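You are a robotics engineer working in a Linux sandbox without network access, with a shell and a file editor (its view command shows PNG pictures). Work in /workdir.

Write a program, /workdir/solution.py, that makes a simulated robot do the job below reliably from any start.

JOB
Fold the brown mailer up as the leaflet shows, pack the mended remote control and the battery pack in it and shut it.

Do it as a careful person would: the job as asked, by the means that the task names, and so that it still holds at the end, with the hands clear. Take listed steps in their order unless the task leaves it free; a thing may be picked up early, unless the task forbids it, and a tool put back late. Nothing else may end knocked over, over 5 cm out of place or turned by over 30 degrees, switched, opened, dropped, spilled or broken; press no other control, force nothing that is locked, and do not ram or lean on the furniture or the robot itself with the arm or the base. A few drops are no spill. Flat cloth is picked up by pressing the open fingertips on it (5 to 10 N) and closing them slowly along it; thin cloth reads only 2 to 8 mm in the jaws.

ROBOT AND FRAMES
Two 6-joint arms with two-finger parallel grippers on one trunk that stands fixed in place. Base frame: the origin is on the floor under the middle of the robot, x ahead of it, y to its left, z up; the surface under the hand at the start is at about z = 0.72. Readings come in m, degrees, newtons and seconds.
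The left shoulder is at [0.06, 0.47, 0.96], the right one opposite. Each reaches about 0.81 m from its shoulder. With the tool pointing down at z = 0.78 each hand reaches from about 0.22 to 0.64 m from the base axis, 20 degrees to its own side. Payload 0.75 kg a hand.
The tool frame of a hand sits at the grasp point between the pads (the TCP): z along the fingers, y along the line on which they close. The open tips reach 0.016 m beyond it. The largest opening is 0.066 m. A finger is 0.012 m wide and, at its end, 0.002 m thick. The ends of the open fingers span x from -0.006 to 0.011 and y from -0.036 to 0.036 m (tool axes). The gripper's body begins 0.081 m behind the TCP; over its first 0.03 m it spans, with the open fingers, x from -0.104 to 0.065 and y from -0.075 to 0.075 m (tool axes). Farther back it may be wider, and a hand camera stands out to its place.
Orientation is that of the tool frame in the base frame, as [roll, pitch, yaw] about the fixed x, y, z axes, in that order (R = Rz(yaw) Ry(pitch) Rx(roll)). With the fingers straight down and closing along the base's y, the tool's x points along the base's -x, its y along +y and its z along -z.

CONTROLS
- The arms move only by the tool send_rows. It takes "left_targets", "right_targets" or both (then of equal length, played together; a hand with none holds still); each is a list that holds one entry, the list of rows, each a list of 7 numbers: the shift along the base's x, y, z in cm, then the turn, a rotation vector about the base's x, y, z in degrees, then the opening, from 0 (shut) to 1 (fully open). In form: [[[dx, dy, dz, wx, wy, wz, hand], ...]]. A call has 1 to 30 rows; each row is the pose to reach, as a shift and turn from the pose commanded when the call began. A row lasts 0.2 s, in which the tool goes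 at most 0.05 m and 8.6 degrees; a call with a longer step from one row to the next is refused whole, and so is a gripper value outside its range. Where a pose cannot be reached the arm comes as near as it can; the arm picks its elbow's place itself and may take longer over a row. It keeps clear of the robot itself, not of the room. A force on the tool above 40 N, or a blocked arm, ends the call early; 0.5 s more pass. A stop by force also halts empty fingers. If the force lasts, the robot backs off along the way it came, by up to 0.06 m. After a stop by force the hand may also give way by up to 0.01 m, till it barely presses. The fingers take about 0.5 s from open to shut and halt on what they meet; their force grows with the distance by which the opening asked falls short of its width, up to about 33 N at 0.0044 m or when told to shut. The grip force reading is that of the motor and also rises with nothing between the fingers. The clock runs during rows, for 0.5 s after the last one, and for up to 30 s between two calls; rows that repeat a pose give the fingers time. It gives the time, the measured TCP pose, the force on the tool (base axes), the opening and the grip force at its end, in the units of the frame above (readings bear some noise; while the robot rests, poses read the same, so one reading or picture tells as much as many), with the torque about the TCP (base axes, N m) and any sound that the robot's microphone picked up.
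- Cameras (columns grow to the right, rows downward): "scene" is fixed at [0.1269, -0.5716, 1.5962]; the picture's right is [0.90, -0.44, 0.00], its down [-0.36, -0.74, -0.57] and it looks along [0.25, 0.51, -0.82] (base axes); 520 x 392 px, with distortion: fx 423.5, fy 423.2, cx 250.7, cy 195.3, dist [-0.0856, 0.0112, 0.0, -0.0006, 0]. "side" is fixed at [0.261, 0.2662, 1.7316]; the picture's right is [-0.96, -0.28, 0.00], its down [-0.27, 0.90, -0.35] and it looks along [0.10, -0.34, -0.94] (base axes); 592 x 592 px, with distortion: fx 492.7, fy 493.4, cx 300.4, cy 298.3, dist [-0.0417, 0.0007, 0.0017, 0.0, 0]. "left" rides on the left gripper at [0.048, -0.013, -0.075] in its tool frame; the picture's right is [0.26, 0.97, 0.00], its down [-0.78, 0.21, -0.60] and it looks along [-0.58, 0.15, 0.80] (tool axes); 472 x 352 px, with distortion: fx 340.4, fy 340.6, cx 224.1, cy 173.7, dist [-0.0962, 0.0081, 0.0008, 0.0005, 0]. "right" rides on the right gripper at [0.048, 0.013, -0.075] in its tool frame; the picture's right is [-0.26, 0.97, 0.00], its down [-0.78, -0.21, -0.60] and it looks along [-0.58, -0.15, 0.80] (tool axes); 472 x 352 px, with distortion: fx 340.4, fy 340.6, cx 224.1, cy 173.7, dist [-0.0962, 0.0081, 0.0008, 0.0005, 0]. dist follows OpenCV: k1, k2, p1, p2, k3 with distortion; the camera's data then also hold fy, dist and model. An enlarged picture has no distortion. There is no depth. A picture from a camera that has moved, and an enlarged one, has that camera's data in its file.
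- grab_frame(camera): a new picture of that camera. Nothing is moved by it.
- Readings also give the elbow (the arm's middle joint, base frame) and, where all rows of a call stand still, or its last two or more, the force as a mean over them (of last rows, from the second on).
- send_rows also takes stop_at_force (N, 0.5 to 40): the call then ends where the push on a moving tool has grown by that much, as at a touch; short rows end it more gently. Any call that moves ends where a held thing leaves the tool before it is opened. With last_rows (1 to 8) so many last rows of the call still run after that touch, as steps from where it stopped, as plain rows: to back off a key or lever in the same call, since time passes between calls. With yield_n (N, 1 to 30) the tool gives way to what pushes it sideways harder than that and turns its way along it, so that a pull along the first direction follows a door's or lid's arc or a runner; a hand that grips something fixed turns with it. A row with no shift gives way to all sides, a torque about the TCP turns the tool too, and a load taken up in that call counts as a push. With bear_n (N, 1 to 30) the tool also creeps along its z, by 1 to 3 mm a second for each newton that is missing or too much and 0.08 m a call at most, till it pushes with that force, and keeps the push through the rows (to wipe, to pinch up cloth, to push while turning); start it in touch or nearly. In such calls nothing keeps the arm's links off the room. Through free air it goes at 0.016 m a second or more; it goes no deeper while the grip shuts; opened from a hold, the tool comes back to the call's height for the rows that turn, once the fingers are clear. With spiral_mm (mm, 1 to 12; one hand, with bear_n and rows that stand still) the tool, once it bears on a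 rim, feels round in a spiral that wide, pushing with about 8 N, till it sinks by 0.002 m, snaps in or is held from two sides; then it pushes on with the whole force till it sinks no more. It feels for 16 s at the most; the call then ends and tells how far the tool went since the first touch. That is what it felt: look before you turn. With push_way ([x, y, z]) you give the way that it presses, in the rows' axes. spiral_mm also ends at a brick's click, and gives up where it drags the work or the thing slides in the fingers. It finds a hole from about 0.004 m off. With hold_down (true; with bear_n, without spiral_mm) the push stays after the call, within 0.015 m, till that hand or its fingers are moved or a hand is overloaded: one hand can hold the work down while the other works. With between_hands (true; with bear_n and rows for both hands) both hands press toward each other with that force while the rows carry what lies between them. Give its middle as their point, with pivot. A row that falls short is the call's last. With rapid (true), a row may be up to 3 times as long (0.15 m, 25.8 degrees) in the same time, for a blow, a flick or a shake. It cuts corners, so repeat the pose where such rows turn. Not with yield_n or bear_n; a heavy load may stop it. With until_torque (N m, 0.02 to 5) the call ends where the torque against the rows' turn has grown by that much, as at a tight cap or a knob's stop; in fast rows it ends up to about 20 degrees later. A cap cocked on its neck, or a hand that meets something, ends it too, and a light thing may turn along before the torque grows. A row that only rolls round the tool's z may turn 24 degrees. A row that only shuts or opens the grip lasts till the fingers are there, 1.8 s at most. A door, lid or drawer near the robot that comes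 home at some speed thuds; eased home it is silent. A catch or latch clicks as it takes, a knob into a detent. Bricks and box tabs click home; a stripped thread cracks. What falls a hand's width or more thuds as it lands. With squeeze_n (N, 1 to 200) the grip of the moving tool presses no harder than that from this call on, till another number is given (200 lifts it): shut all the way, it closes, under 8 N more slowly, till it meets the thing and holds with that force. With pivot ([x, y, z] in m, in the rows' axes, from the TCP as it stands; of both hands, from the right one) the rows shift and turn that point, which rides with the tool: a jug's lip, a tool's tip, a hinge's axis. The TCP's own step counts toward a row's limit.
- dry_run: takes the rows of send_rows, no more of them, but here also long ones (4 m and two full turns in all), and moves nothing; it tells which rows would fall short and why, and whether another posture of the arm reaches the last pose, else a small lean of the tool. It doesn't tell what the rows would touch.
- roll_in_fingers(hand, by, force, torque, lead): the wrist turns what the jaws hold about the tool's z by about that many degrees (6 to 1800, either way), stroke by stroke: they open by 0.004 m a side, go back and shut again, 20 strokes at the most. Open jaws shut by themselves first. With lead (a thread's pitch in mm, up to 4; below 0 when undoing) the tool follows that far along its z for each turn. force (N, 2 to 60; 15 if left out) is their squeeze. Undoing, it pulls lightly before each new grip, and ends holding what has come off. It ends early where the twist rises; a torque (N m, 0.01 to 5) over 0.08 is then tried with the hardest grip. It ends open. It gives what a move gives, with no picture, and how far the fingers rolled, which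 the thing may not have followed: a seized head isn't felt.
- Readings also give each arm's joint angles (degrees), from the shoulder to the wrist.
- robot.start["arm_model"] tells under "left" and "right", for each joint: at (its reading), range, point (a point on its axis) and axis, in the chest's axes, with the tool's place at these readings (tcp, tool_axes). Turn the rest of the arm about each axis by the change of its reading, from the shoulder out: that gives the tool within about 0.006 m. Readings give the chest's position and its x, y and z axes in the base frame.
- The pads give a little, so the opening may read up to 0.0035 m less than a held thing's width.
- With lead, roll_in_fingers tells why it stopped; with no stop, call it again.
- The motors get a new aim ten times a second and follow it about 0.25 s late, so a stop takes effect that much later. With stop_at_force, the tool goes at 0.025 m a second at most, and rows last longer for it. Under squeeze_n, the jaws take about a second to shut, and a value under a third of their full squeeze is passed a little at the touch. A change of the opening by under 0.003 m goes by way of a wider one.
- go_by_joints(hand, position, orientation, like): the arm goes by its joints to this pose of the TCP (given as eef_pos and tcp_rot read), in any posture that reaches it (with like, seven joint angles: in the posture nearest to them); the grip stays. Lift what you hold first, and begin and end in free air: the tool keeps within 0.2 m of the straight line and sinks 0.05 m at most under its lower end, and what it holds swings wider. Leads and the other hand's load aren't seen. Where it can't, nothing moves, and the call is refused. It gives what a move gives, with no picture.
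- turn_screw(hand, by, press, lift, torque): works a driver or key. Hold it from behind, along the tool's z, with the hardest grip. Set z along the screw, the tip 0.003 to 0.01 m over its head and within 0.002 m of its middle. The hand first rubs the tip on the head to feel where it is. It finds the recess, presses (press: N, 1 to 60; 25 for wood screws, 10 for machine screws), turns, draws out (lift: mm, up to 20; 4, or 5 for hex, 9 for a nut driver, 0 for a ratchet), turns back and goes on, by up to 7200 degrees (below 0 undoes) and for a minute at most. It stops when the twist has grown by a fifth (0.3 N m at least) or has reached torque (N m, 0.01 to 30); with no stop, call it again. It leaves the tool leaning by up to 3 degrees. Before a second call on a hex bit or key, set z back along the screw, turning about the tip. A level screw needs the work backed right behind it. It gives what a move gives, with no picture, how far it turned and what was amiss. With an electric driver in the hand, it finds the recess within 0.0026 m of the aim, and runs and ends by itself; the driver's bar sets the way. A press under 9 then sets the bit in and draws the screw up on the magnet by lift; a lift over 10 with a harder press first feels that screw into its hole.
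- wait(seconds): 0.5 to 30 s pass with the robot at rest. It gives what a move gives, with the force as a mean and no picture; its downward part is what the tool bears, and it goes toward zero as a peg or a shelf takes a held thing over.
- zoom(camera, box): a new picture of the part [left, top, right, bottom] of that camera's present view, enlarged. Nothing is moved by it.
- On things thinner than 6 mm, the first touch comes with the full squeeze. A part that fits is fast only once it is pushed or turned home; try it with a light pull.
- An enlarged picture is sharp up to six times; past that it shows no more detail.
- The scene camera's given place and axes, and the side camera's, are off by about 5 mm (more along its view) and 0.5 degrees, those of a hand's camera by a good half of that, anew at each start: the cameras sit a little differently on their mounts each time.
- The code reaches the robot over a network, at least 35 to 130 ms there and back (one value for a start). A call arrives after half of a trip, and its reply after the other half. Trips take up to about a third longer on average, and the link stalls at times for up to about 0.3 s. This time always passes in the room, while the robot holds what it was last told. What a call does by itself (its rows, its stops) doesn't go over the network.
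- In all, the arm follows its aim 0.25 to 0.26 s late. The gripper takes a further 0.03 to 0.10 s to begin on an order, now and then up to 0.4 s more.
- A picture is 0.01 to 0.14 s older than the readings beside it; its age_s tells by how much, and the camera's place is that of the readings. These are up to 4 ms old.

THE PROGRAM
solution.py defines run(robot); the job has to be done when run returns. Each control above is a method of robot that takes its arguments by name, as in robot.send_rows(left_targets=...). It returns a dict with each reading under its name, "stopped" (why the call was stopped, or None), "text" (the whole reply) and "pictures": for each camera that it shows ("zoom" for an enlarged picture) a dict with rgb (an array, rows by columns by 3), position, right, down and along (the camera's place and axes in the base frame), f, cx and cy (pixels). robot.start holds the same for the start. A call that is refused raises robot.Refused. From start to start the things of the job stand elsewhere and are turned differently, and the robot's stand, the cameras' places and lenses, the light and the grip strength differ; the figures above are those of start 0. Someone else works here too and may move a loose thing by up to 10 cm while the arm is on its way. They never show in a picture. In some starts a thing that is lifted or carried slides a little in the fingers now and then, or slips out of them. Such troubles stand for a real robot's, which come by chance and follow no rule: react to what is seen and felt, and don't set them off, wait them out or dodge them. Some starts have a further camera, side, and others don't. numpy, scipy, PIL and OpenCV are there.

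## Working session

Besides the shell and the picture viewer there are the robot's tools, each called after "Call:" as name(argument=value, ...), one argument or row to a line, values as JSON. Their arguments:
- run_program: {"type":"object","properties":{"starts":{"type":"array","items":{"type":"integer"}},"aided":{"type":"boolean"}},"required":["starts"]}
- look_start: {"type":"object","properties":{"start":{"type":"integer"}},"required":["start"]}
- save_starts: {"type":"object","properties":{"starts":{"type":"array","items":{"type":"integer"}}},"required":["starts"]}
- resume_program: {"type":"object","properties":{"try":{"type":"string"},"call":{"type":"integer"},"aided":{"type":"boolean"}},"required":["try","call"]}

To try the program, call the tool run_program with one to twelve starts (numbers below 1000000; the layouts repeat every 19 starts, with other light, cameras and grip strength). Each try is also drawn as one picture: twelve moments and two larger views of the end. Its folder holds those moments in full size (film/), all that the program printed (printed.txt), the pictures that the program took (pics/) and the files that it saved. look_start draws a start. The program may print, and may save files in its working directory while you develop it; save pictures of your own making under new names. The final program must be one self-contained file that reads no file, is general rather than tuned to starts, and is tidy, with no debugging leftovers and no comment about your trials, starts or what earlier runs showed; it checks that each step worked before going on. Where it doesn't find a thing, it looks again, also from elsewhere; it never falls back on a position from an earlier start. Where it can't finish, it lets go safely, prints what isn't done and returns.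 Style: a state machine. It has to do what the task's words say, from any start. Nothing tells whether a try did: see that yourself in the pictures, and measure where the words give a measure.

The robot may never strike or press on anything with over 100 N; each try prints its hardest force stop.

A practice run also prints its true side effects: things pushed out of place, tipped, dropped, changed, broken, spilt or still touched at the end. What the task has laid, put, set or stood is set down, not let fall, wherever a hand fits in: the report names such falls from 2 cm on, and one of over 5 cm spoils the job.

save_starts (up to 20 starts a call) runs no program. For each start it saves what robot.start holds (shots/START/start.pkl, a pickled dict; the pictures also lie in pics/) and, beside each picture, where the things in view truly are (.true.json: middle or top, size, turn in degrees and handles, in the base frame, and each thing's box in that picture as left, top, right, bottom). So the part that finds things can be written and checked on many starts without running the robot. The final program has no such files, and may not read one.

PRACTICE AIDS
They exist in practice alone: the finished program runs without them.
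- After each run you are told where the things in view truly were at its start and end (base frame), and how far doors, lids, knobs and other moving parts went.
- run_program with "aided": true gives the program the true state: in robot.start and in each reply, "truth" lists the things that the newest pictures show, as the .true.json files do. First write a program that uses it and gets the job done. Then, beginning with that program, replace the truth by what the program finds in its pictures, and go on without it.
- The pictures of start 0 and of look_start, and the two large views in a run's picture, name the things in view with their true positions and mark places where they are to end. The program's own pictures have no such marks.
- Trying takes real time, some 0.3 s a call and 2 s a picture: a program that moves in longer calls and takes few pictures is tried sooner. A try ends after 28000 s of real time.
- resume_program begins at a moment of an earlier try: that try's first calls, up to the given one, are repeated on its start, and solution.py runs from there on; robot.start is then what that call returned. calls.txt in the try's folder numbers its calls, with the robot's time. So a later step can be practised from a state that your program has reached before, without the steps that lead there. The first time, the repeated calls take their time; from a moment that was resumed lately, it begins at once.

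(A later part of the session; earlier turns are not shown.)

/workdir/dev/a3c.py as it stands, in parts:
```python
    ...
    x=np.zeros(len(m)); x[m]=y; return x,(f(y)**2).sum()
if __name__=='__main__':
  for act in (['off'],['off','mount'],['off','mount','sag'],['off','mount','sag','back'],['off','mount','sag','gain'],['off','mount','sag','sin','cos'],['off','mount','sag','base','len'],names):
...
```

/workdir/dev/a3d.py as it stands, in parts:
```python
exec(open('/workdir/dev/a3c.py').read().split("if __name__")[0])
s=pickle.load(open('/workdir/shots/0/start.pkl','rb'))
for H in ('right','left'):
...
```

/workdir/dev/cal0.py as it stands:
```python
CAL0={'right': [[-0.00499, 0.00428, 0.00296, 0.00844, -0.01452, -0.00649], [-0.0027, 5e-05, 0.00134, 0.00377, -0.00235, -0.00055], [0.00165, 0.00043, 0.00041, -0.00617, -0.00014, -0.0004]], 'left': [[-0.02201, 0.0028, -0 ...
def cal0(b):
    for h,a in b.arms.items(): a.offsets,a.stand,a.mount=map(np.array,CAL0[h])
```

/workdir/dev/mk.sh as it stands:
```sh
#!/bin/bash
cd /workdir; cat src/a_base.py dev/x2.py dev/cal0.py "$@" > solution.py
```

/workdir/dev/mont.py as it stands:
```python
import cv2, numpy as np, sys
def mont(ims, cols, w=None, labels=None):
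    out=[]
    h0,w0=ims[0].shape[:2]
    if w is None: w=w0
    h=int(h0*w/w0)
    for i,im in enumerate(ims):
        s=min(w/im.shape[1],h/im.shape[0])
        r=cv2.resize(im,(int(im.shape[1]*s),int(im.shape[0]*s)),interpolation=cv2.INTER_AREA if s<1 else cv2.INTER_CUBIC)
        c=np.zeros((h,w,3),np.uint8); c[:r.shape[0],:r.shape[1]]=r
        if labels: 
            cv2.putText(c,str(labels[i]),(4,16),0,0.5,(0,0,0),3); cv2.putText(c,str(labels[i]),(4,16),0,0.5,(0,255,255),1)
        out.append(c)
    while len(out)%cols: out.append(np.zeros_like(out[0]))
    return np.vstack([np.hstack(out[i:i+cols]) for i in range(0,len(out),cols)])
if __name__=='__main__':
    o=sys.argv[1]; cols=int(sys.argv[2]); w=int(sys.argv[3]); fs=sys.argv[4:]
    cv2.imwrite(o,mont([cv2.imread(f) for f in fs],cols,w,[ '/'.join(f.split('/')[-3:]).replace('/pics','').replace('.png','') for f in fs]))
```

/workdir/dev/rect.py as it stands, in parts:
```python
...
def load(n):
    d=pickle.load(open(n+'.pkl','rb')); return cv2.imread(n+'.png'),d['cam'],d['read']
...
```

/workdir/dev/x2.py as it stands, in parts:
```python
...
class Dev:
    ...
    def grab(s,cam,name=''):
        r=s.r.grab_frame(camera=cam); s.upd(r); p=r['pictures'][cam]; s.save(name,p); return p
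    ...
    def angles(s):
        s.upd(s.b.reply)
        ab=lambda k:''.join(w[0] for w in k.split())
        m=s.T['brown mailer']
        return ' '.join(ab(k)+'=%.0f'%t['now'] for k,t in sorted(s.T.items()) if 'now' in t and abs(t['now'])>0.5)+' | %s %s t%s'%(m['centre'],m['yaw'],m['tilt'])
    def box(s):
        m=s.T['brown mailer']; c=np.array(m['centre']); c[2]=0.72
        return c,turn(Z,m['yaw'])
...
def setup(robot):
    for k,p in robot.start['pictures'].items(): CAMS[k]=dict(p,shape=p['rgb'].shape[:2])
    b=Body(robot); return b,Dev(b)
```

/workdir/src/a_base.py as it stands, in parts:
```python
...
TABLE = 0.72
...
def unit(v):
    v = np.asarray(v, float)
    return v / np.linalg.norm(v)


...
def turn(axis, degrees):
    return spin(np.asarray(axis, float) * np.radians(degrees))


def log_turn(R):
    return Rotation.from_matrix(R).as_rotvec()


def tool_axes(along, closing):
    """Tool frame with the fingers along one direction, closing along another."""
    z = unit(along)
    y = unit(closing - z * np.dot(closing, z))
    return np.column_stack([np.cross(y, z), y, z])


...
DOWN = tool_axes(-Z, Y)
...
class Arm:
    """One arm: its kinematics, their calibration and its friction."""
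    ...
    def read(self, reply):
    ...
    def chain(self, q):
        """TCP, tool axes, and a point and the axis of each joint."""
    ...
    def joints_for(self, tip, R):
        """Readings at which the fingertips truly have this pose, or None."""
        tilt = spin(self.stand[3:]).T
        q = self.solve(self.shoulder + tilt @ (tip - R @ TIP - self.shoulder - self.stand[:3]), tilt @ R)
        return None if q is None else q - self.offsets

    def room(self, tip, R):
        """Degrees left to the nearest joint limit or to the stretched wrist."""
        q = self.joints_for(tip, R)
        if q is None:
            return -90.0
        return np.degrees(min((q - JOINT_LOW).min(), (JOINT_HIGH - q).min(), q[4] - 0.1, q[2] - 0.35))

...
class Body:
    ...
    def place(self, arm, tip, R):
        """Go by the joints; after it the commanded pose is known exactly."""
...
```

View /workdir/start0/pics/000_scene.png

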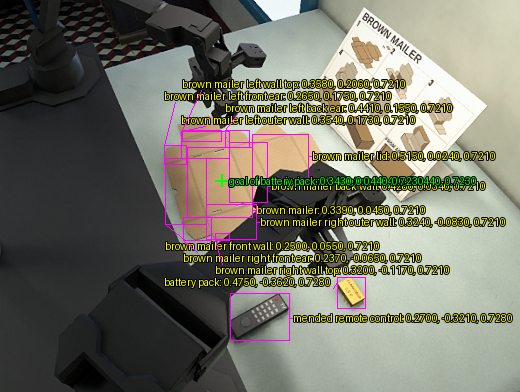

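```bash
cd /workdir && ls runs/002_start2 runs/002_start2/pics runs/003_start10 runs/012_start0 runs/012_start0/film | head -100; cat runs/012_start0/printed.txt | tail -40
```

```text
runs/002_start2:
blank.png
calls.txt
film
film.png
leaf.png
leaf0.png
leaf1.png
leaf2.png
leaf3.png
leaf4.png
leaf5.png
leaf6.png
leaf7.png
leaf8.png
pics
printed.txt
solution.py

runs/002_start2/pics:
000_left.json
000_left.png
000_right.json
000_right.png
000_scene.json
000_scene.png
000_side.json
000_side.png
001_zoom.json
001_zoom.png
002_zoom.json
002_zoom.png
003_zoom.json
003_zoom.png
004_zoom.json
004_zoom.png
005_zoom.json
005_zoom.png
006_zoom.json
006_zoom.png
007_zoom.json
007_zoom.png
008_zoom.json
008_zoom.png
009_zoom.json
009_zoom.png
010_zoom.json
010_zoom.png
011_zoom.json
011_zoom.png

runs/003_start10:
b0.pkl
b0.png
b1.pkl
b1.png
b2.pkl
b2.png
b3.pkl
b3.png
b4.pkl
b4.png
b5.pkl
b5.png
b6.pkl
b6.png
b7.pkl
b7.png
b8.pkl
b8.png
b9.pkl
b9.png
ball.pkl
ball.png
calls.txt
film
film.png
gx2_a.pkl
gx2_a.png
gx2_b.pkl
gx2_b.png
gx2_c.pkl
gx2_c.png
gx2_h.pkl
gx2_h.png
gx_a.pkl
gx_a.png
gx_b.pkl
gx_b.png
gx_c.pkl
gx_c.png
gx_h.pkl
gx_h.png
gxs_a.pkl
gxs_a.png
gxs_b.pkl
gxs_b.png
gxs_c.pkl
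gxs_c.png
gxs_h.pkl
rbe=6 | [0.341, 0.049, 0.722] -97.0 t0
press r tip [198.1  -0.1   2.4] miss [-1.1  1.4  1.1] F [-0.5  1.9 14.4] op 66.2
[0.3 0.1 0.6]
squeeze r tip [201.6   0.2   2. ] miss [2.4 1.7 0.7] F [ 3.5  0.  17.1] op 59.3
4.9 rbe=6 | [0.34, 0.047, 0.722] -96.0 t0
8 r tip [192.2  -3.2   6.3] miss [-1.2  0.9 -0.8] F [-0.8 -0.2  9.6] op 39.0
0.7 rbe=6 | [0.34, 0.044, 0.722] -97.0 t0
30 r tip [189.7  -6.3   7. ] miss [  2.9  -5.2 -10.9] F [ 4.9 -2.1  1.4] op 0.1
10.2 rbe=6 | [0.334, 0.031, 0.721] -96.0 t0
rbe=6 riw=1 | [0.343, 0.05, 0.722] -97.0 t0
press l tip [-189.6   -1.6    4.4] miss [-0.1  1.8  3.1] F [ 0.3 -3.2 23.7] op 65.5
[ 0.4 -0.  -0.1]
squeeze l tip [-206.2    1.6    3.1] miss [-16.7   4.9   1.8] F [-11.9  -4.7  26.8] op 12.7
4.8 rbe=6 riw=1 | [0.346, 0.041, 0.722] -97.0 t0
8 l tip [-191.3   -4.1    3. ] miss [-19.9   3.3  -0.9] F [-10.3  -2.3  20.5] op 0.0
0.6 rbe=6 riw=1 | [0.344, 0.015, 0.722] -96.0 t0
30 l tip [-211.3   -2.6    3.1] miss [-14.5   2.6  -3.1] F [-9.4 -0.5 15.3] op 0.0
1.5 rbe=6 | [0.344, 0.01, 0.722] -96.0 t0
stopped: stopped in row 1 (left hand): the force on the tool passed its limit at 50 N (the readings are from after the stop); the commanded pose is now the measured one
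rbe=6 | [0.348, -0.008, 0.722] -96.0 t0
Traceback (most recent call last):
  File "solution.py", line 380, in run
    b.go(Way(L).swing(W(-40,60,50),RL).to(W(-40,60,20)),Way(Rr).swing(W(165,84,60)+low,RR))
    ~~~~^^^^^^^^^^^^^^^^^^^^^^^^^^^^^^^^^^^^^^^^^^^^^^^^^^^^^^^^^^^^^^^^^^^^^^^^^^^^^^^^^^^
  File "solution.py", line 315, in go
    if not self.play(*ways):
           ~~~~~~~~~^^^^^^^
  File "solution.py", line 289, in play
    self.take(self.robot.send_rows(**targets, **options))
              ~~~~~~~~~~~~~~~~~~~~^^^^^^^^^^^^^^^^^^^^^^
Refused: row 3 steps farther than a row can; nothing moved
```

View /workdir/runs/002_start2/leaf.png

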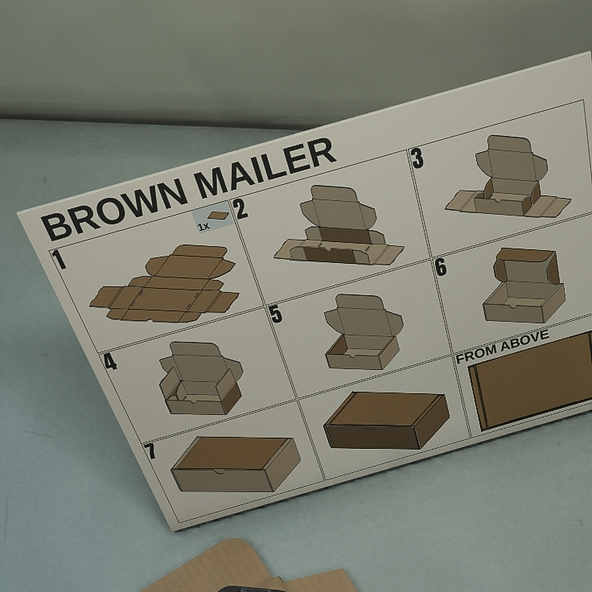

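View /workdir/view/blank_raw.png

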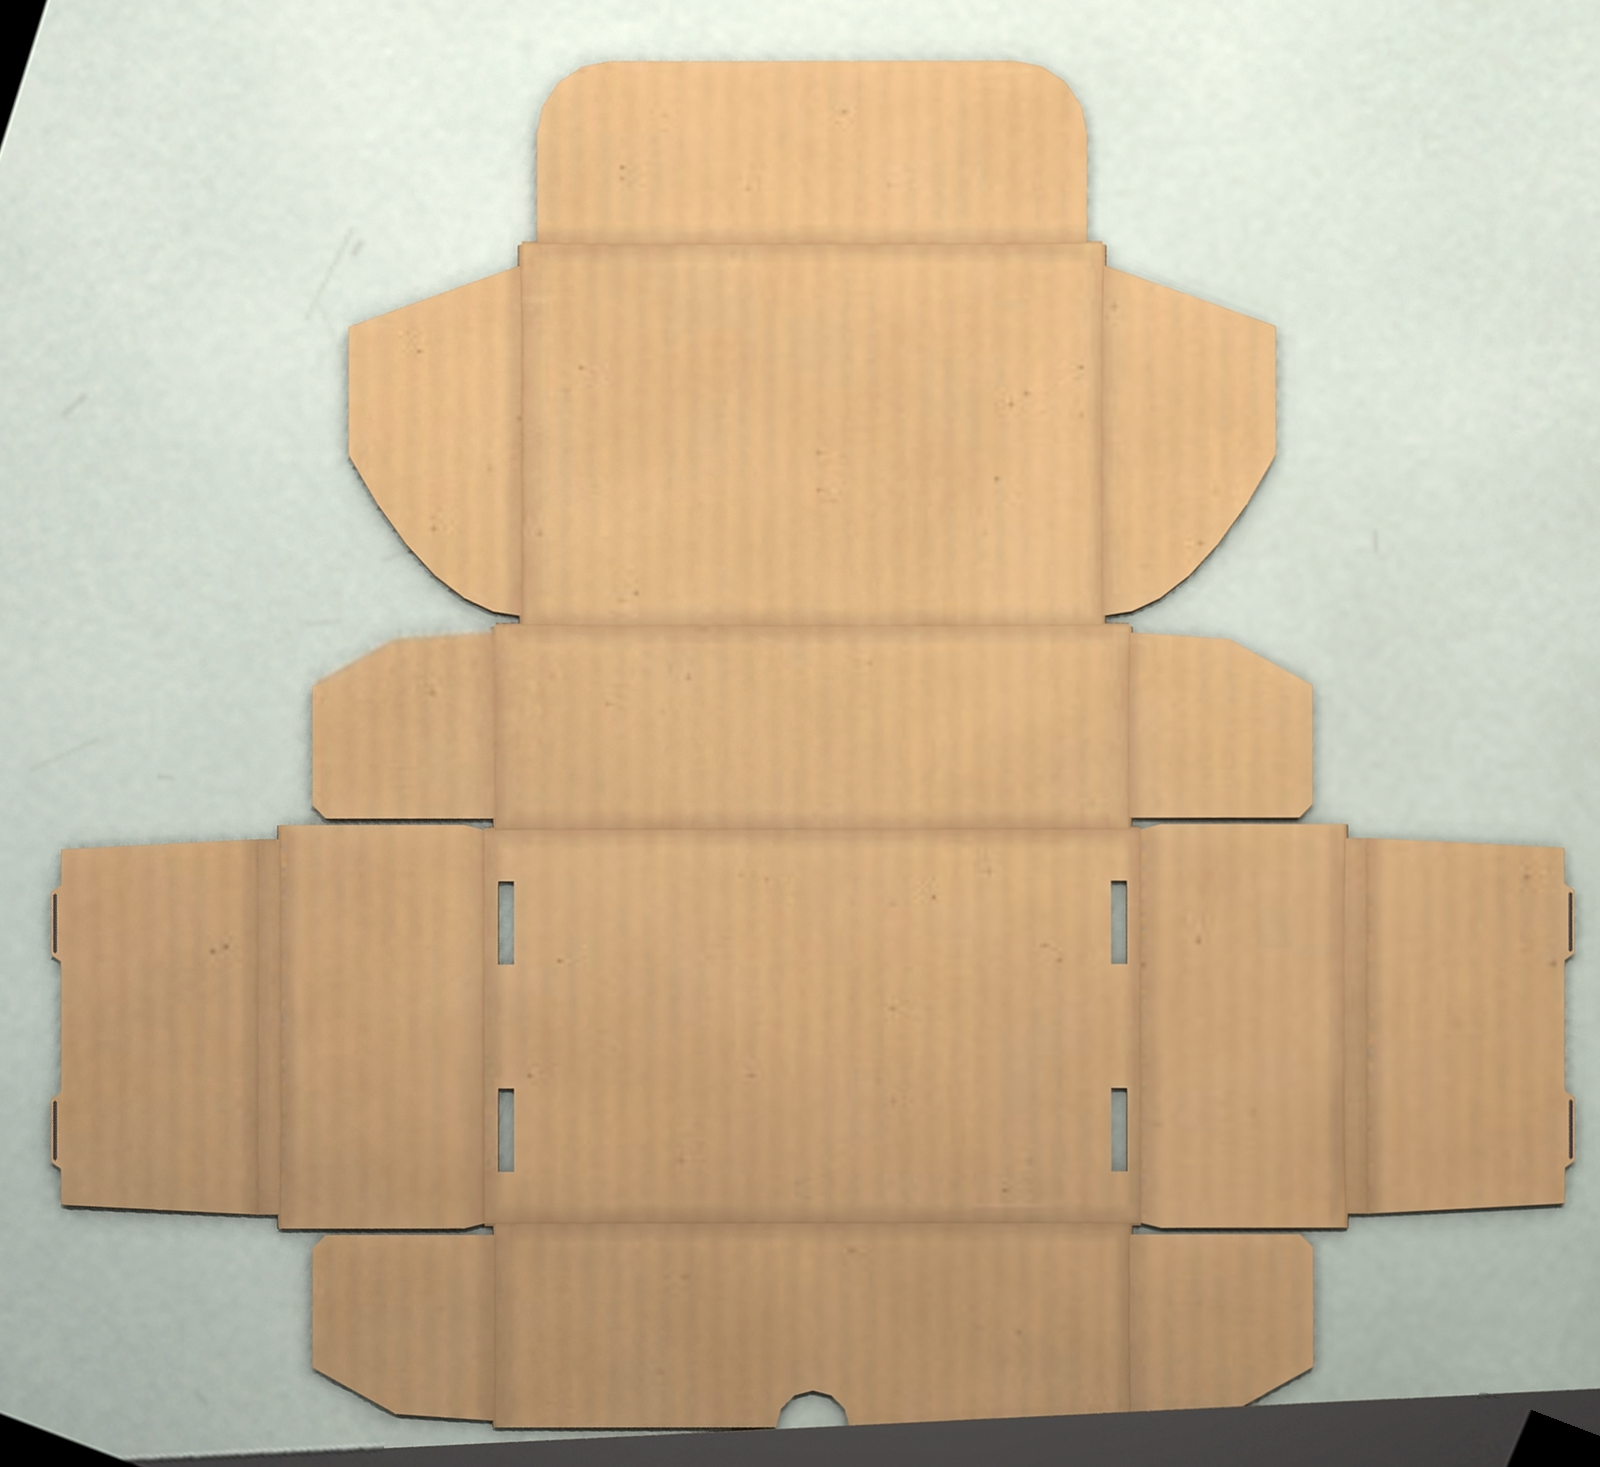

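```bash
cd /workdir && cat > dev/e9.py <<'EOF'
def run(robot):
    b,d=setup(robot); cal0(b); L,Rr=b.left,b.right; c,B=d.box()
    b.place(L,[0.35,0.3,0.95],DOWN); b.place(Rr,[0.33,-0.2,0.92],DOWN)
    def probe(arm,tip,R):
        q=arm.joints_for(np.array(tip),R)
        if q is None: return 'noik'
        tcp,RR=arm.chain(q)[:2]
        row=[*((tcp-arm.aim[0])*100),*np.degrees(log_turn(RR@arm.aim[1].T)),1.0]
        r=robot.dry_run(**{arm.name+'_targets':[[[float(v) for v in row]]]})
        return r['text'][:200].replace('\n',' ')
    for nm,R in (('down',DOWN),('railx',tool_axes(-Z,X))):
        for x in (0.30,0.26,0.24,0.22,0.20,0.18):
            print(nm,x,probe(Rr,[x,-0.05,0.73],R))
    for z in (0.86,0.84,0.82,0.80):
        print('top',z,probe(Rr,[0.12,-0.1,z],DOWN))
    for x in (0.19,0.18,0.17,0.16,0.15):
        print('front',x,probe(Rr,[x,-0.1,0.81],tool_axes([-1,0.3,-0.5],Y)))
    b.place(Rr,[0.33,-0.12,0.79],tool_axes([-1,0.6,-0.5],[0.5,1,0]))
    d.grab('right'); d.grab('scene'); d.grab('side')
EOF
dev/mk.sh dev/e9.py
```

```text
(no output)
```

Call:
run_program(
  starts=[0],
  aided=true,
)

```text
start 0: the program ran to its end; ended at 8 s after 27 calls; force stops 0; side effects: none; picture: runs/013_start0/film.png
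truly, at the start (base frame, m): brown mailer middle [0.339, 0.045, 0.721], turned -97.0 degrees; mended remote control middle [0.27, -0.321, 0.728], turned -86.0 degrees; brown mailer inside top [0.343, 0.044, 0.723], turned -97.0 degrees; battery pack middle [0.475, -0.362, 0.728], turned -88.0 degrees; brown mailer back wall middle [0.428, 0.034, 0.721], turned to -0.0 degrees (shut 90.0, open 0.0); brown mailer front wall middle [0.25, 0.055, 0.721], turned to 0.0 degrees (shut 90.0, open 0.0); brown mailer left outer wall middle [0.354, 0.173, 0.721], turned to -0.0 degrees (shut 90.0, open 0.0); brown mailer right outer wall middle [0.324, -0.083, 0.721], turned to -0.0 degrees (shut 90.0, open 0.0); brown mailer left back ear middle [0.441, 0.155, 0.721], turned to 0.0 degrees (shut 90.0, open 0.0); brown mailer right back ear middle [0.412, -0.086, 0.721], turned to 0.0 degrees (shut 90.0, open 0.0); brown mailer left front ear middle [0.265, 0.175, 0.721], turned to -0.0 degrees (shut 90.0, open 0.0); brown mailer left wall top middle [0.358, 0.206, 0.721], turned to 0.0 degrees (shut 90.0, open 0.0); brown mailer right front ear middle [0.237, -0.065, 0.721], turned to -0.0 degrees (shut 90.0, open 0.0); brown mailer lid middle [0.515, 0.024, 0.721], turned to -0.0 degrees (shut 90.0, open 0.0); brown mailer right wall top middle [0.32, -0.117, 0.721], turned to 0.0 degrees (shut 90.0, open 0.0); brown mailer right inner wall middle [0.316, -0.15, 0.721], turned to 0.0 degrees (shut 90.0, open 0.0)
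truly, at the end (base frame, m): brown mailer middle [0.339, 0.045, 0.721], turned -97.0 degrees; mended remote control middle [0.27, -0.321, 0.728], turned -86.0 degrees; brown mailer inside top [0.343, 0.044, 0.723], turned -97.0 degrees; battery pack middle [0.475, -0.362, 0.728], turned -88.0 degrees; brown mailer right wall top middle [0.32, -0.117, 0.721], turned to 0.0 degrees (shut 90.0, open 0.0); brown mailer right inner wall middle [0.316, -0.15, 0.721], turned to 0.0 degrees (shut 90.0, open 0.0); brown mailer right outer wall middle [0.324, -0.083, 0.721], turned to -0.0 degrees (shut 90.0, open 0.0); brown mailer right back ear middle [0.412, -0.086, 0.721], turned to 0.0 degrees (shut 90.0, open 0.0); brown mailer right front ear middle [0.237, -0.065, 0.721], turned to -0.0 degrees (shut 90.0, open 0.0); brown mailer right lid wing middle [0.503, -0.085, 0.721], turned to 0.0 degrees (shut 90.0, open 0.0); brown mailer back wall middle [0.428, 0.034, 0.721], turned to -0.0 degrees (shut 90.0, open 0.0); brown mailer front wall middle [0.25, 0.055, 0.721], turned to 0.0 degrees (shut 90.0, open 0.0); brown mailer lid middle [0.515, 0.024, 0.721], turned to -0.0 degrees (shut 90.0, open 0.0); brown mailer left inner wall middle [0.362, 0.239, 0.721], turned to 0.0 degrees (shut 90.0, open 0.0); brown mailer left wall top middle [0.358, 0.206, 0.721], turned to 0.0 degrees (shut 90.0, open 0.0); brown mailer left outer wall middle [0.354, 0.173, 0.721], turned to -0.0 degrees (shut 90.0, open 0.0)
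truly, parts that move: brown mailer back wall turns from 90 (shut) to 0 (open) degrees: -0 at the start, -0 to -0 on the way, -0 at the end; brown mailer front wall turns from 90 (shut) to 0 (open) degrees: 0 at the start, 0 to 0 on the way, 0 at the end; brown mailer left outer wall turns from 90 (shut) to 0 (open) degrees: -0 at the start, -0 to -0 on the way, -0 at the end; brown mailer right outer wall turns from 90 (shut) to 0 (open) degrees: -0 at the start, -0 to -0 on the way, -0 at the end; brown mailer left back ear turns from 90 (shut) to 0 (open) degrees: 0 at the start, 0 to 0 on the way, 0 at the end; brown mailer right back ear turns from 90 (shut) to 0 (open) degrees: 0 at the start, 0 to 0 on the way, 0 at the end; brown mailer left front ear turns from 90 (shut) to 0 (open) degrees: -0 at the start, -0 to -0 on the way, -0 at the end; brown mailer left wall top turns from 90 (shut) to 0 (open) degrees: 0 at the start, 0 to 0 on the way, 0 at the end
robot's body; short by 0.03 m and 0.0 degrees; no clear posture reaches the last pose from here; it does with the tool turned by [0.0,
down 0.2 right hand would fall short: row 1 (row 1: the arm would meet the robot's body; short by 0.033 m and 0.0 degrees; no clear posture reaches the last pose from here; it does with the tool turned by [0.0
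down 0.18 right hand would fall short: row 1 (row 1: the arm would meet the robot's body; short by 0.047 m and 0.0 degrees; no clear posture reaches the last pose from here)
railx 0.3 every row is in reach
railx 0.26 every row is in reach
railx 0.24 right hand would fall short: row 1 (row 1: the arm would meet the robot's body; short by 0.026 m and 9.0 degrees; no clear posture reaches the last pose from here; it does with the tool turned by [0.0
railx 0.22 right hand would fall short: row 1 (row 1: the arm would meet the robot's body; short by 0.05 m and 17.0 degrees; no clear posture reaches the last pose from here; it does with the tool turned by [0.0
railx 0.2 right hand would fall short: row 1 (row 1: the arm would meet the robot's body; short by 0.077 m and 25.0 degrees; no clear posture reaches the last pose from here)
railx 0.18 right hand would fall short: row 1 (row 1: the arm would meet the robot's body; short by 0.095 m and 30.0 degrees; no clear posture reaches the last pose from here)
top 0.86 every row is in reach
top 0.84 every row is in reach
top 0.82 right hand would fall short: row 1 (row 1: the arm would meet the robot's body; short by 0.049 m and 0.0 degrees; no clear posture reaches the last pose from here)
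top 0.8 right hand would fall short: row 1 (row 1: the arm would meet the robot's body; short by 0.082 m and 0.0 degrees; no clear posture reaches the last pose from here)
front 0.19 every row is in reach
front 0.18 right hand would fall short: row 1 (row 1: the arm would meet the robot's body; short by 0.013 m and 4.0 degrees; no clear posture reaches the last pose from here)
front 0.17 right hand would fall short: row 1 (row 1: the arm would meet the robot's body; short by 0.027 m and 9.0 degrees; no clear posture reaches the last pose from here)
front 0.16 right hand would fall short: row 1 (row 1: the arm would meet the robot's body; short by 0.04 m and 12.0 degrees; no clear posture reaches the last pose from here)
front 0.15 right hand would fall short: row 1 (row 1: the arm would meet the robot's body; short by 0.052 m and 15.0 degrees; no clear posture reaches the last pose from here)
```

```bash
cd /workdir && head -5 runs/013_start0/printed.txt | cut -c1-140; python3 dev/mont.py view/a.png 3 560 runs/013_start0/v0*.png
```

```text
down 0.3 every row is in reach
down 0.26 every row is in reach
down 0.24 right hand would fall short: row 1 (row 1: the arm would meet the robot's body; short by 0.005 m and 0.0 degrees; another posture 
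down 0.22 right hand would fall short: row 1 (row 1: the arm would meet the robot's body; short by 0.03 m and 0.0 degrees; no clear posture 
down 0.2 right hand would fall short: row 1 (row 1: the arm would meet the robot's body; short by 0.033 m and 0.0 degrees; no clear posture 
```

View /workdir/view/a.png

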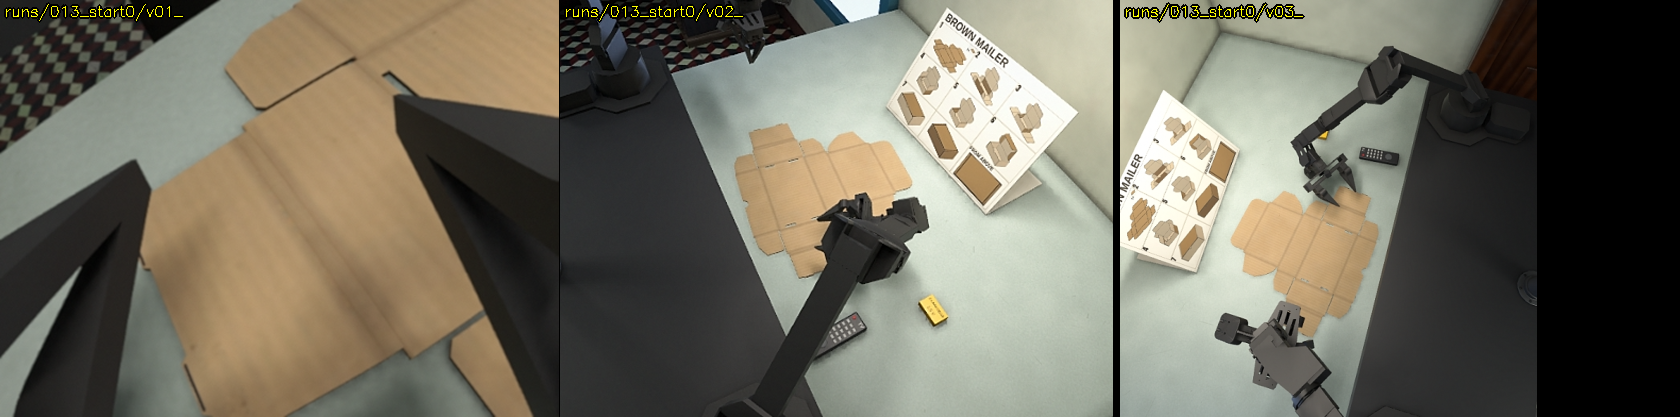

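```bash
cd /workdir && python3 - <<'EOF'
import json,pickle
t=json.load(open('shots/0/pics/000_side.true.json'))
t=t if isinstance(t,list) else list(t.values())[0]
for x in t[:7]: print(x)
import glob
for i in range(19):
    s=pickle.load(open(f'shots/{i}/start.pkl','rb'))
    print(i,{k:(np.round(v['position'],2).tolist() if (np:=__import__('numpy')) else 0,v['rgb'].shape[:2]) for k,v in s['pictures'].items() if k in('scene',)},s['left_eef_pos'],s['right_eef_pos'])
EOF
```

```text
Traceback (most recent call last):
  File "<stdin>", line 4, in <module>
TypeError: 'float' object is not subscriptable
```

```bash
cd /workdir && python3 - <<'EOF'
import json,pickle,numpy as np
t=json.load(open('shots/0/pics/000_side.true.json'))
print({k:type(v) for k,v in t.items()})
for k,v in t.items():
    if isinstance(v,list):
        for x in v[:6]: print(x)
for i in range(19):
    s=pickle.load(open(f'shots/{i}/start.pkl','rb'))
    print(i,[(np.round(v['position'],2).tolist(),v['rgb'].shape[:2]) for k,v in s['pictures'].items() if k in('scene',)],s['left_eef_pos'],s['right_eef_pos'])
EOF
```

```text
{'time_s': <class 'float'>, 'things': <class 'list'>}
{'name': 'brown mailer', 'centre': [0.339, 0.045, 0.721], 'size': [0.196, 0.118, 0.003], 'yaw': -97.0, 'tilt': 0, 'foot_top_z': [0.72, 0.723], 'box': [248, 322, 310, 419]}
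{'name': 'mended remote control', 'centre': [0.27, -0.321, 0.728], 'size': [0.042, 0.128, 0.016], 'yaw': -86.0, 'tilt': 0, 'foot_top_z': [0.72, 0.736], 'box': [339, 209, 397, 236]}
{'name': 'brown mailer inside', 'top': [0.343, 0.044, 0.723], 'size': [0.152, 0.091], 'yaw': -97.0}
{'name': 'battery pack', 'centre': [0.475, -0.362, 0.728], 'size': [0.056, 0.034, 0.016], 'yaw': -88.0, 'tilt': 0, 'foot_top_z': [0.72, 0.736], 'box': [278, 173, 298, 199]}
{'name': 'brown mailer back wall', 'centre': [0.428, 0.034, 0.721], 'moves': 'turns', 'axis': [-0.12, -0.99, 0.0], 'pivot': [0.397, 0.038, 0.721], 'now': -0.0, 'shut_open': [90.0, 0.0], 'box': [223, 308, 274, 395]}
{'name': 'brown mailer front wall', 'centre': [0.25, 0.055, 0.721], 'moves': 'turns', 'axis': [0.12, 0.99, 0.0], 'pivot': [0.28, 0.052, 0.721], 'now': 0.0, 'shut_open': [90.0, 0.0], 'box': [302, 340, 364, 424]}
0 [([0.13, -0.57, 1.6], (392, 520))] [0.348, 0.0532, 0.9558] [0.352, -0.3264, 0.9616]
1 [([0.14, 0.87, 1.64], (392, 520))] [0.2891, -0.0026, 1.0555] [0.3577, -0.4149, 1.0424]
2 [([0.86, -0.37, 1.63], (392, 520))] [0.3507, 0.03, 0.9532] [0.3297, -0.3493, 1.0392]
3 [([0.7, -0.46, 1.58], (392, 520))] [0.347, 0.0638, 1.0279] [0.3963, -0.3223, 1.0302]
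4 [([0.41, 0.65, 1.33], (392, 520))] [0.289, 0.0004, 1.0322] [0.3078, -0.3205, 1.0423]
5 [([0.42, 0.68, 1.43], (392, 520))] [0.3518, 0.0103, 0.9925] [0.412, -0.3416, 1.0305]
6 [([0.84, 0.96, 1.49], (392, 520))] [0.2881, 0.0178, 1.0529] [0.4214, -0.3509, 1.0346]
7 [([0.42, 0.72, 1.34], (392, 520))] [0.3504, 0.0441, 1.0279] [0.3264, -0.3171, 1.0281]
8 [([0.18, -0.5, 1.62], (392, 520))] [0.3451, 0.0749, 1.0239] [0.3725, -0.2711, 1.0117]
9 [([0.87, 0.53, 1.46], (392, 520))] [0.345, 0.0737, 0.9706] [0.4368, -0.2579, 0.9764]
10 [([0.35, 0.69, 1.36], (392, 520))] [0.3528, 0.0116, 1.0012] [0.35, -0.2969, 0.9839]
11 [([0.59, 0.58, 1.45], (392, 520))] [0.2882, -0.0082, 1.0352] [0.3825, -0.3643, 0.9615]
12 [([-0.05, -0.35, 1.58], (392, 520))] [0.3515, 0.0349, 1.0227] [0.448, -0.3957, 0.9485]
13 [([0.21, -0.57, 1.58], (392, 520))] [0.351, 0.0317, 0.9708] [0.4051, -0.3588, 0.9983]
14 [([0.86, -0.41, 1.55], (392, 520))] [0.284, 0.0504, 1.0518] [0.4372, -0.3402, 1.0427]
15 [([0.87, -0.29, 1.62], (392, 520))] [0.3503, 0.0397, 1.0107] [0.428, -0.4135, 1.0313]
16 [([0.06, 0.92, 1.51], (392, 520))] [0.3505, 0.0357, 0.9766] [0.3765, -0.4055, 1.0209]
17 [([0.92, 0.19, 1.53], (392, 520))] [0.4292, 0.4225, 1.0364] [0.2875, -0.0045, 1.0529]
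18 [([0.63, 0.69, 1.36], (392, 520))] [0.3497, 0.0407, 0.9638] [0.3404, -0.3258, 1.0545]
```

```bash
cd /workdir && cat > src/b_model.py <<'EOF'


# ---------------------------------------------------------------- the mailer
# Millimetres in the mailer's frame: x to its right, y toward the lid, z up from the table.

CARD = 3.0
WALL_Y, EAR_X, SIDE_X, TOP_X, INNER_X, RIM_X = 59.0, 95.0, 98.2, 159.4, 166.1, 224.5
LID_Y, WING_X, FLAP_Y = 120.0, 87.0, 234.0


def mirrored(half):
    return half + [(-x, y) for x, y in half[::-1]]


def mailer_panels():
    """Each panel's parent, a point of its crease, its outward direction and its outline when flat."""
    panels = {
        "base": (None, None, None, mirrored([(SIDE_X, -WALL_Y), (SIDE_X, WALL_Y)])),
        "front": ("base", (0, -WALL_Y), -Y, mirrored(
            [(0.1, -109.5), (5.5, -111), (9.2, -114.5), (10.6, -120), (EAR_X, -120), (EAR_X, -WALL_Y)])),
        "back": ("base", (0, WALL_Y), Y, mirrored([(EAR_X, WALL_Y), (EAR_X, LID_Y)])),
        "lid": ("back", (0, LID_Y), Y, mirrored([(87.5, LID_Y), (87.5, FLAP_Y)])),
        "flap": ("lid", (0, FLAP_Y), Y, mirrored(
            [(82.3, FLAP_Y), (82.3, 267), (80.5, 275), (76, 282), (69, 287), (61, 288.7)]))}
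    ear = [(EAR_X, 61.8), (146, 61.8), (149.3, 65.5), (149.3, 102.3), (125, 115.7), (EAR_X, 118.3)]
    wing = [(87.5, 122.5), (95.5, 124), (104, 128), (113, 135), (121.5, 144.5), (130, 156.5), (138.8, 171),
            (138.8, 209.5), (87.5, 227.5)]
    inner = [(INNER_X, -56.3), (RIM_X, -53.3), (RIM_X, -42.5), (227.5, -40), (227.5, -22), (RIM_X, -19.5)]
    inner += [(x, -y) for x, y in inner[::-1]]
    outer = [(SIDE_X, -60.5), (TOP_X, -60.5), (TOP_X, 60.5), (SIDE_X, 60.5)]
    top = [(TOP_X, -56.5), (INNER_X, -56.5), (INNER_X, 56.5), (TOP_X, 56.5)]
    for s in (1, -1):
        for name, parent, x, outline in (
                ("front ear", "front", EAR_X, [(x, -y) for x, y in ear[::-1]]), ("back ear", "back", EAR_X, ear),
                ("wing", "lid", WING_X, wing), ("outer", "base", SIDE_X, outer),
                ("top", ("outer", s), TOP_X, top), ("inner", ("top", s), INNER_X, inner)):
            panels[name, s] = (parent, (s * x, 0), s * X, [(s * u, v) for u, v in outline[::s]])
    return panels


PANELS = mailer_panels()


def panel_frames(angles):
    """For each panel, the turn and shift that take it from the flat blank to where it is."""
    frames = {"base": (np.eye(3), np.zeros(3))}
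    for name, (parent, point, outward, _) in PANELS.items():
        if parent:
            R, t = frames[parent]
            bend, hinge = turn(np.cross(outward, Z), angles.get(name, 0.0)), np.array([*point, CARD / 2])
            frames[name] = (R @ bend, t + R @ (hinge - bend @ hinge))
    return frames
EOF
cat > dev/geo.py <<'EOF'
exec(open('/workdir/src/a_base.py').read()); exec(open('/workdir/src/b_model.py').read())
import pickle
np.set_printoptions(precision=1,suppress=True,linewidth=170)
_S=pickle.load(open('/workdir/shots/0/start.pkl','rb'))
ARM={1:Arm('right',_S),-1:Arm('left',_S)}
def boxpts(x,y,h,st=9):
    xs,ys,hs=[np.linspace(a,b,max(2,int(abs(b-a)/st)+2)) for a,b in (x,y,h)]
    G=np.stack(np.meshgrid(xs,ys,hs,indexing='ij'),-1); m=np.ones(G.shape[:3],bool); m[1:-1,1:-1,1:-1]=False
    return G[m]
_HP={}
def handpts(w,s=1):
    # tool frame, origin tip midpoint, mm ; returns pts, labels
    k=(round(w),s)
    if k in _HP: return _HP[k]
    P=[];L=[]
    for f in (1,-1):
        for h in [0,3,6,10,14,18,23,28,34,40,46,52,59,66,74,82,90]:
            hw=5+0.354*min(h,66); a=w/2+0.096*min(h,66); b=w/2+2+0.466*min(h,80)
            for x in np.linspace(-hw,hw,int(hw/4)+2):
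                for y in (a,b): P.append([x,f*y,-h]); L.append('tip' if h<=10 else 'fing')
            for y in np.linspace(a,b,int((b-a)/6)+2)[1:-1]:
                for x in (-hw,hw): P.append([x,f*y,-h]); L.append('tip' if h<=10 else 'fing')
    for nm,x,y,h in (('rail',(-27,23),(-72,72),(97,122)),('body',(-32,28),(-32,32),(122,235)),('cam',(25,63),(13*s-20,13*s+20),(88,112)),('d405',(-106,-27),(-23,23),(95,140))):
        B=boxpts(x,y,h); B[:,2]*=-1; P+=B.tolist(); L+=[nm]*len(B)
    _HP[k]=np.array(P),np.array(L); return _HP[k]
def polyd(p,poly):
    a=np.array(poly,float); b=np.roll(a,-1,0); e=b-a; d=p[:,None]-a[None]
    t=np.clip((d*e).sum(2)/((e*e).sum(1)+1e-9),0,1); dist=np.linalg.norm(d-t[...,None]*e,axis=2).min(1)
    cr=((a[None,:,1]>p[:,None,1])!=(b[None,:,1]>p[:,None,1]))&(p[:,None,0]<a[None,:,0]+(p[:,None,1]-a[None,:,1])*e[None,:,0]/(e[None,:,1]+1e-12))
    return np.where(cr.sum(1)%2==1,-dist,dist)
def W(pose,p): return np.array([pose[0],pose[1],TABLE])+(np.asarray(p)@turn(Z,pose[2]).T)/1000
POSE=(0.345,0,-90)
def cloud(s,tip,R,w,pose=None):
    pose=pose or POSE; P,L=handpts(w,s); P=P@R.T+tip
    B=turn(Z,pose[2]); arm=ARM[s]; q=arm.joints_for(W(pose,tip),B@R); room=arm.room(W(pose,tip),B@R)
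    if q is not None:
        pts=arm.chain(q)[2]; e,wr=[(B.T@(v-W(pose,[0,0,0])))*1000 for v in (pts[2],pts[3])]
        ax=unit(wr-e); n1=unit(np.cross(ax,Z)); n2=np.cross(ax,n1)
        F=np.array([e+(wr-e)*t+28*(np.cos(a)*n1+np.sin(a)*n2) for t in np.linspace(0.3,1,12) for a in np.arange(6)*1.047])
        P=np.vstack([P,F]); L=np.r_[L,['fore']*len(F)]
    return P,L,room,q
def clear(s,tip,R,w,ang,pose=None,lim=12,skip=('tip',),other=None):
    pose=pose or POSE; P,L,room,q=cloud(s,np.array(tip,float),R,w,pose); out={}
    keep=~np.isin(L,skip); P=P[keep]; L=L[keep]
    def put(n,d):
        i=d.argmin()
        if d[i]<lim: out[n]=(round(float(d[i])),str(L[i]))
    put('table',np.where(L=='fing',P[:,2]+8,P[:,2]))
    Wp=W(pose,P); put('slab',np.maximum(Wp[:,0]-0.18,Wp[:,2]-0.84)*1000)
    for n,(Rp,t) in panel_frames(ang).items():
        if abs(Rp[2,2]-1)<1e-6: continue
        p=(P-t)@Rp; m=np.abs(p[:,2]-1.5)<lim+2
        if m.any():
            d=np.full(len(P),99.); sd=polyd(p[m,:2],PANELS[n][3]); dz=p[m,2]-1.5
            d[m]=np.hypot(np.maximum(sd,0),dz)-1.5
            near=(np.abs(dz)<5)&(sd<0)
            if (dz[near]>0).any() and (dz[near]<0).any(): d[np.where(m)[0][near]]=sd[near]
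            put(n if isinstance(n,str) else n[0]+'%+d'%n[1],d)
    if other is not None:
        from scipy.spatial import cKDTree
        put('hand',cKDTree(other).query(P)[0]-8)
    return room,out,(None if q is None else np.degrees(q).round())
def hand(s,az,el,roll=0):
    # az from own side toward the lid; roll 0: D405 on top; +90: D405 toward the lid
    R=turn(Z,az)@turn(Y,-el)@turn(X,-roll)@tool_axes(-X,-Y)
    if s<0: M=np.diag([-1.,1,1]); R=M@R@np.diag([1.,-1,1])
    return R
if __name__=='__main__':
    print(hand(1,0,0,0),hand(1,0,90,90),hand(-1,0,30,90))
EOF
python3 dev/geo.py
```

```text
[[ 0.  0. -1.]
 [ 0. -1.  0.]
 [-1.  0.  0.]] [[ 0. -1. -0.]
 [-1. -0.  0.]
 [-0.  0. -1.]] [[-0.  -0.5  0.9]
 [-1.   0.   0. ]
 [-0.  -0.9 -0.5]]
```

```bash
cd /workdir && cat > dev/g1.py <<'EOF'
exec(open('/workdir/dev/geo.py').read().split("if __name__")[0])
def pinch(s,E,n,R0,ang,name,tops=(0,30,45,55),pose=None):
    E=np.array(E,float); n=np.array(n,float); A=E+n*63.5+[0,0,3]
    for a in tops:
        T=turn(np.cross(-n,Z),a); R=T@R0; tip=A+T@(-n*32.5)
        print(name,s,a,clear(s,tip,R,64,dict(ang,**{}) ,pose))
for xc in (0.29,0.345):
    p=(xc,0,-90); print(xc)
    pinch(1,(224.5,0,0),-X,hand(1,0,90,90),{},'inner',pose=p)
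    pinch(1,(224.5,0,0),-X,turn(X,15)@hand(1,0,90,90),{},'inner15',pose=p,tops=(45,55))
    for el in (90,70,55):
        pinch(1,(106,117.4,0),-Y,hand(1,0,el,0),{},'back%d'%el,pose=p,tops=(0,45,55))
for el in (90,70,55):
    pinch(1,(60,-120,0),Y,hand(1,0,el,0),{'back':83},'front%d'%el,tops=(0,45,55))
EOF
python3 dev/g1.py
```

```text
0.29
inner 1 0 (np.float64(26.827320126823505), {}, array([ 50.,  30., 118.,   0.,  33.,  50.]))
inner 1 30 (np.float64(27.89097170706224), {}, array([ 59.,  42.,  94., -16.,  71.,  68.]))
inner 1 45 (np.float64(18.144643639489644), {}, array([ 62.,  52.,  80., -19.,  90.,  70.]))
inner 1 55 (np.float64(10.687711129049866), {}, array([ 64.,  59.,  70., -22., 102.,  69.]))
inner15 1 45 (np.float64(21.40668534049222), {}, array([ 68.,  49.,  89., -30.,  82.,  77.]))
inner15 1 55 (np.float64(14.45629854587861), {'table': (11, 'fing')}, array([ 69.,  56.,  79., -32.,  94.,  74.]))
back90 1 0 (np.float64(25.17024721879946), {}, array([ 49.,  45.,  85.,   0.,  50., -41.]))
back90 1 45 (np.float64(30.196036563500844), {}, array([ 67.,  40., 108., -77.,  42.,  43.]))
back90 1 55 (np.float64(27.036805876369495), {'slab': (0, 'body')}, array([ 71.,  43., 109., -88.,  51.,  55.]))
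back70 1 0 (np.float64(24.373157917027832), {}, array([ 43.,  39., 100.,  30.,  30., -72.]))
back70 1 45 (np.float64(26.30891101123017), {}, array([  61.,   36.,  122., -129.,   32.,   86.]))
back70 1 55 (np.float64(30.546055518504286), {'table': (10, 'fing'), 'slab': (-1, 'body')}, array([  65.,   39.,  124., -129.,   46.,   88.]))
back55 1 0 (np.float64(22.884179865041244), {}, array([  37.,   39.,  108.,   72.,   29., -117.]))
back55 1 45 (np.float64(5.7087138812047105), {'table': (9, 'fing')}, array([  53.,   37.,  129., -169.,   41.,  117.]))
back55 1 55 (np.float64(13.328398437554618), {'table': (6, 'fing'), 'slab': (0, 'body')}, array([  57.,   41.,  130., -162.,   53.,  109.]))
0.345
inner 1 0 (np.float64(31.82764692174375), {}, array([ 44.,  34., 109.,   0.,  38.,  44.]))
inner 1 30 (np.float64(23.67023114652902), {}, array([ 54.,  46.,  85., -18.,  74.,  62.]))
inner 1 45 (np.float64(13.600185534018006), {}, array([ 57.,  56.,  70., -23.,  93.,  64.]))
inner 1 55 (np.float64(5.592019180178336), {}, array([ 58.,  64.,  58., -27., 106.,  63.]))
inner15 1 45 (np.float64(18.185891608395874), {}, array([ 62.,  52.,  81., -34.,  83.,  71.]))
inner15 1 55 (np.float64(11.045840074802957), {'table': (11, 'fing')}, array([ 63.,  59.,  71., -36.,  95.,  68.]))
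back90 1 0 (np.float64(19.02848881601456), {}, array([ 45.,  51.,  72.,   0.,  57., -45.]))
back90 1 45 (np.float64(27.630917521280743), {}, array([ 60.,  42., 102., -78.,  39.,  36.]))
back90 1 55 (np.float64(25.08120401802159), {}, array([ 64.,  45., 104., -91.,  47.,  51.]))
back70 1 0 (np.float64(25.266495421834048), {}, array([ 38.,  45.,  88.,  26.,  37., -72.]))
back70 1 45 (np.float64(21.055220794280366), {}, array([  53.,   38.,  116., -133.,   27.,   83.]))
back70 1 55 (np.float64(28.834181198848057), {'table': (10, 'fing')}, array([  57.,   41.,  118., -136.,   41.,   86.]))
back55 1 0 (np.float64(25.567319898451405), {}, array([  33.,   44.,   96.,   60.,   34., -106.]))
back55 1 45 (np.float64(-3.502228752696119), {'table': (9, 'fing')}, array([  46.,   39.,  121., -179.,   35.,  119.]))
back55 1 55 (np.float64(5.007330449214389), {'table': (6, 'fing')}, array([  49.,   42.,  123., -170.,   47.,  109.]))
front90 1 0 (np.float64(29.085125683386263), {'slab': (4, 'rail')}, array([ 65.,  41.,  93.,   0.,  46., -25.]))
front90 1 45 (np.float64(9.419057801540108), {'back': (7, 'rail'), 'lid': (-43, 'body'), 'flap': (-23, 'body'), 'wing+1': (-1, 'body')}, array([ 49.,  61.,  61.,  32.,  91., -50.]))
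front90 1 55 (np.float64(1.5881333969468239), {'back': (-27, 'rail'), 'lid': (-55, 'body'), 'flap': (-6, 'body'), 'back ear+1': (11, 'rail'), 'wing+1': (-12, 'fore')}, array([ 47.,  68.,  50.,  38., 103., -49.]))
front70 1 0 (np.float64(14.173147806999506), {'slab': (4, 'rail')}, array([ 60.,  35., 110.,  30.,  20., -57.]))
front70 1 45 (np.float64(18.400446673859356), {'back': (6, 'rail'), 'lid': (4, 'body'), 'back ear+1': (10, 'rail'), 'wing+1': (-24, 'body')}, array([ 44.,  52.,  83.,  48.,  73., -64.]))
front70 1 55 (np.float64(12.195381209021496), {'table': (10, 'fing'), 'back': (-21, 'rail'), 'lid': (-51, 'd405'), 'back ear+1': (1, 'rail'), 'wing+1': (-15, 'body')}, array([ 42.,  58.,  75.,  51.,  84., -61.]))
front55 1 0 (np.float64(13.646529200836792), {'slab': (4, 'rail')}, array([  56.,   35.,  120.,  104.,   19., -134.]))
front55 1 45 (np.float64(21.696828527075034), {'table': (9, 'fing'), 'back ear+1': (11, 'rail'), 'wing+1': (7, 'body')}, array([ 41.,  48.,  96.,  64.,  64., -79.]))
front55 1 55 (np.float64(16.52894500769982), {'table': (6, 'fing'), 'back': (10, 'rail'), 'lid': (-43, 'd405'), 'back ear+1': (1, 'rail'), 'wing+1': (-1, 'body')}, array([ 39.,  53.,  89.,  65.,  74., -74.]))
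```

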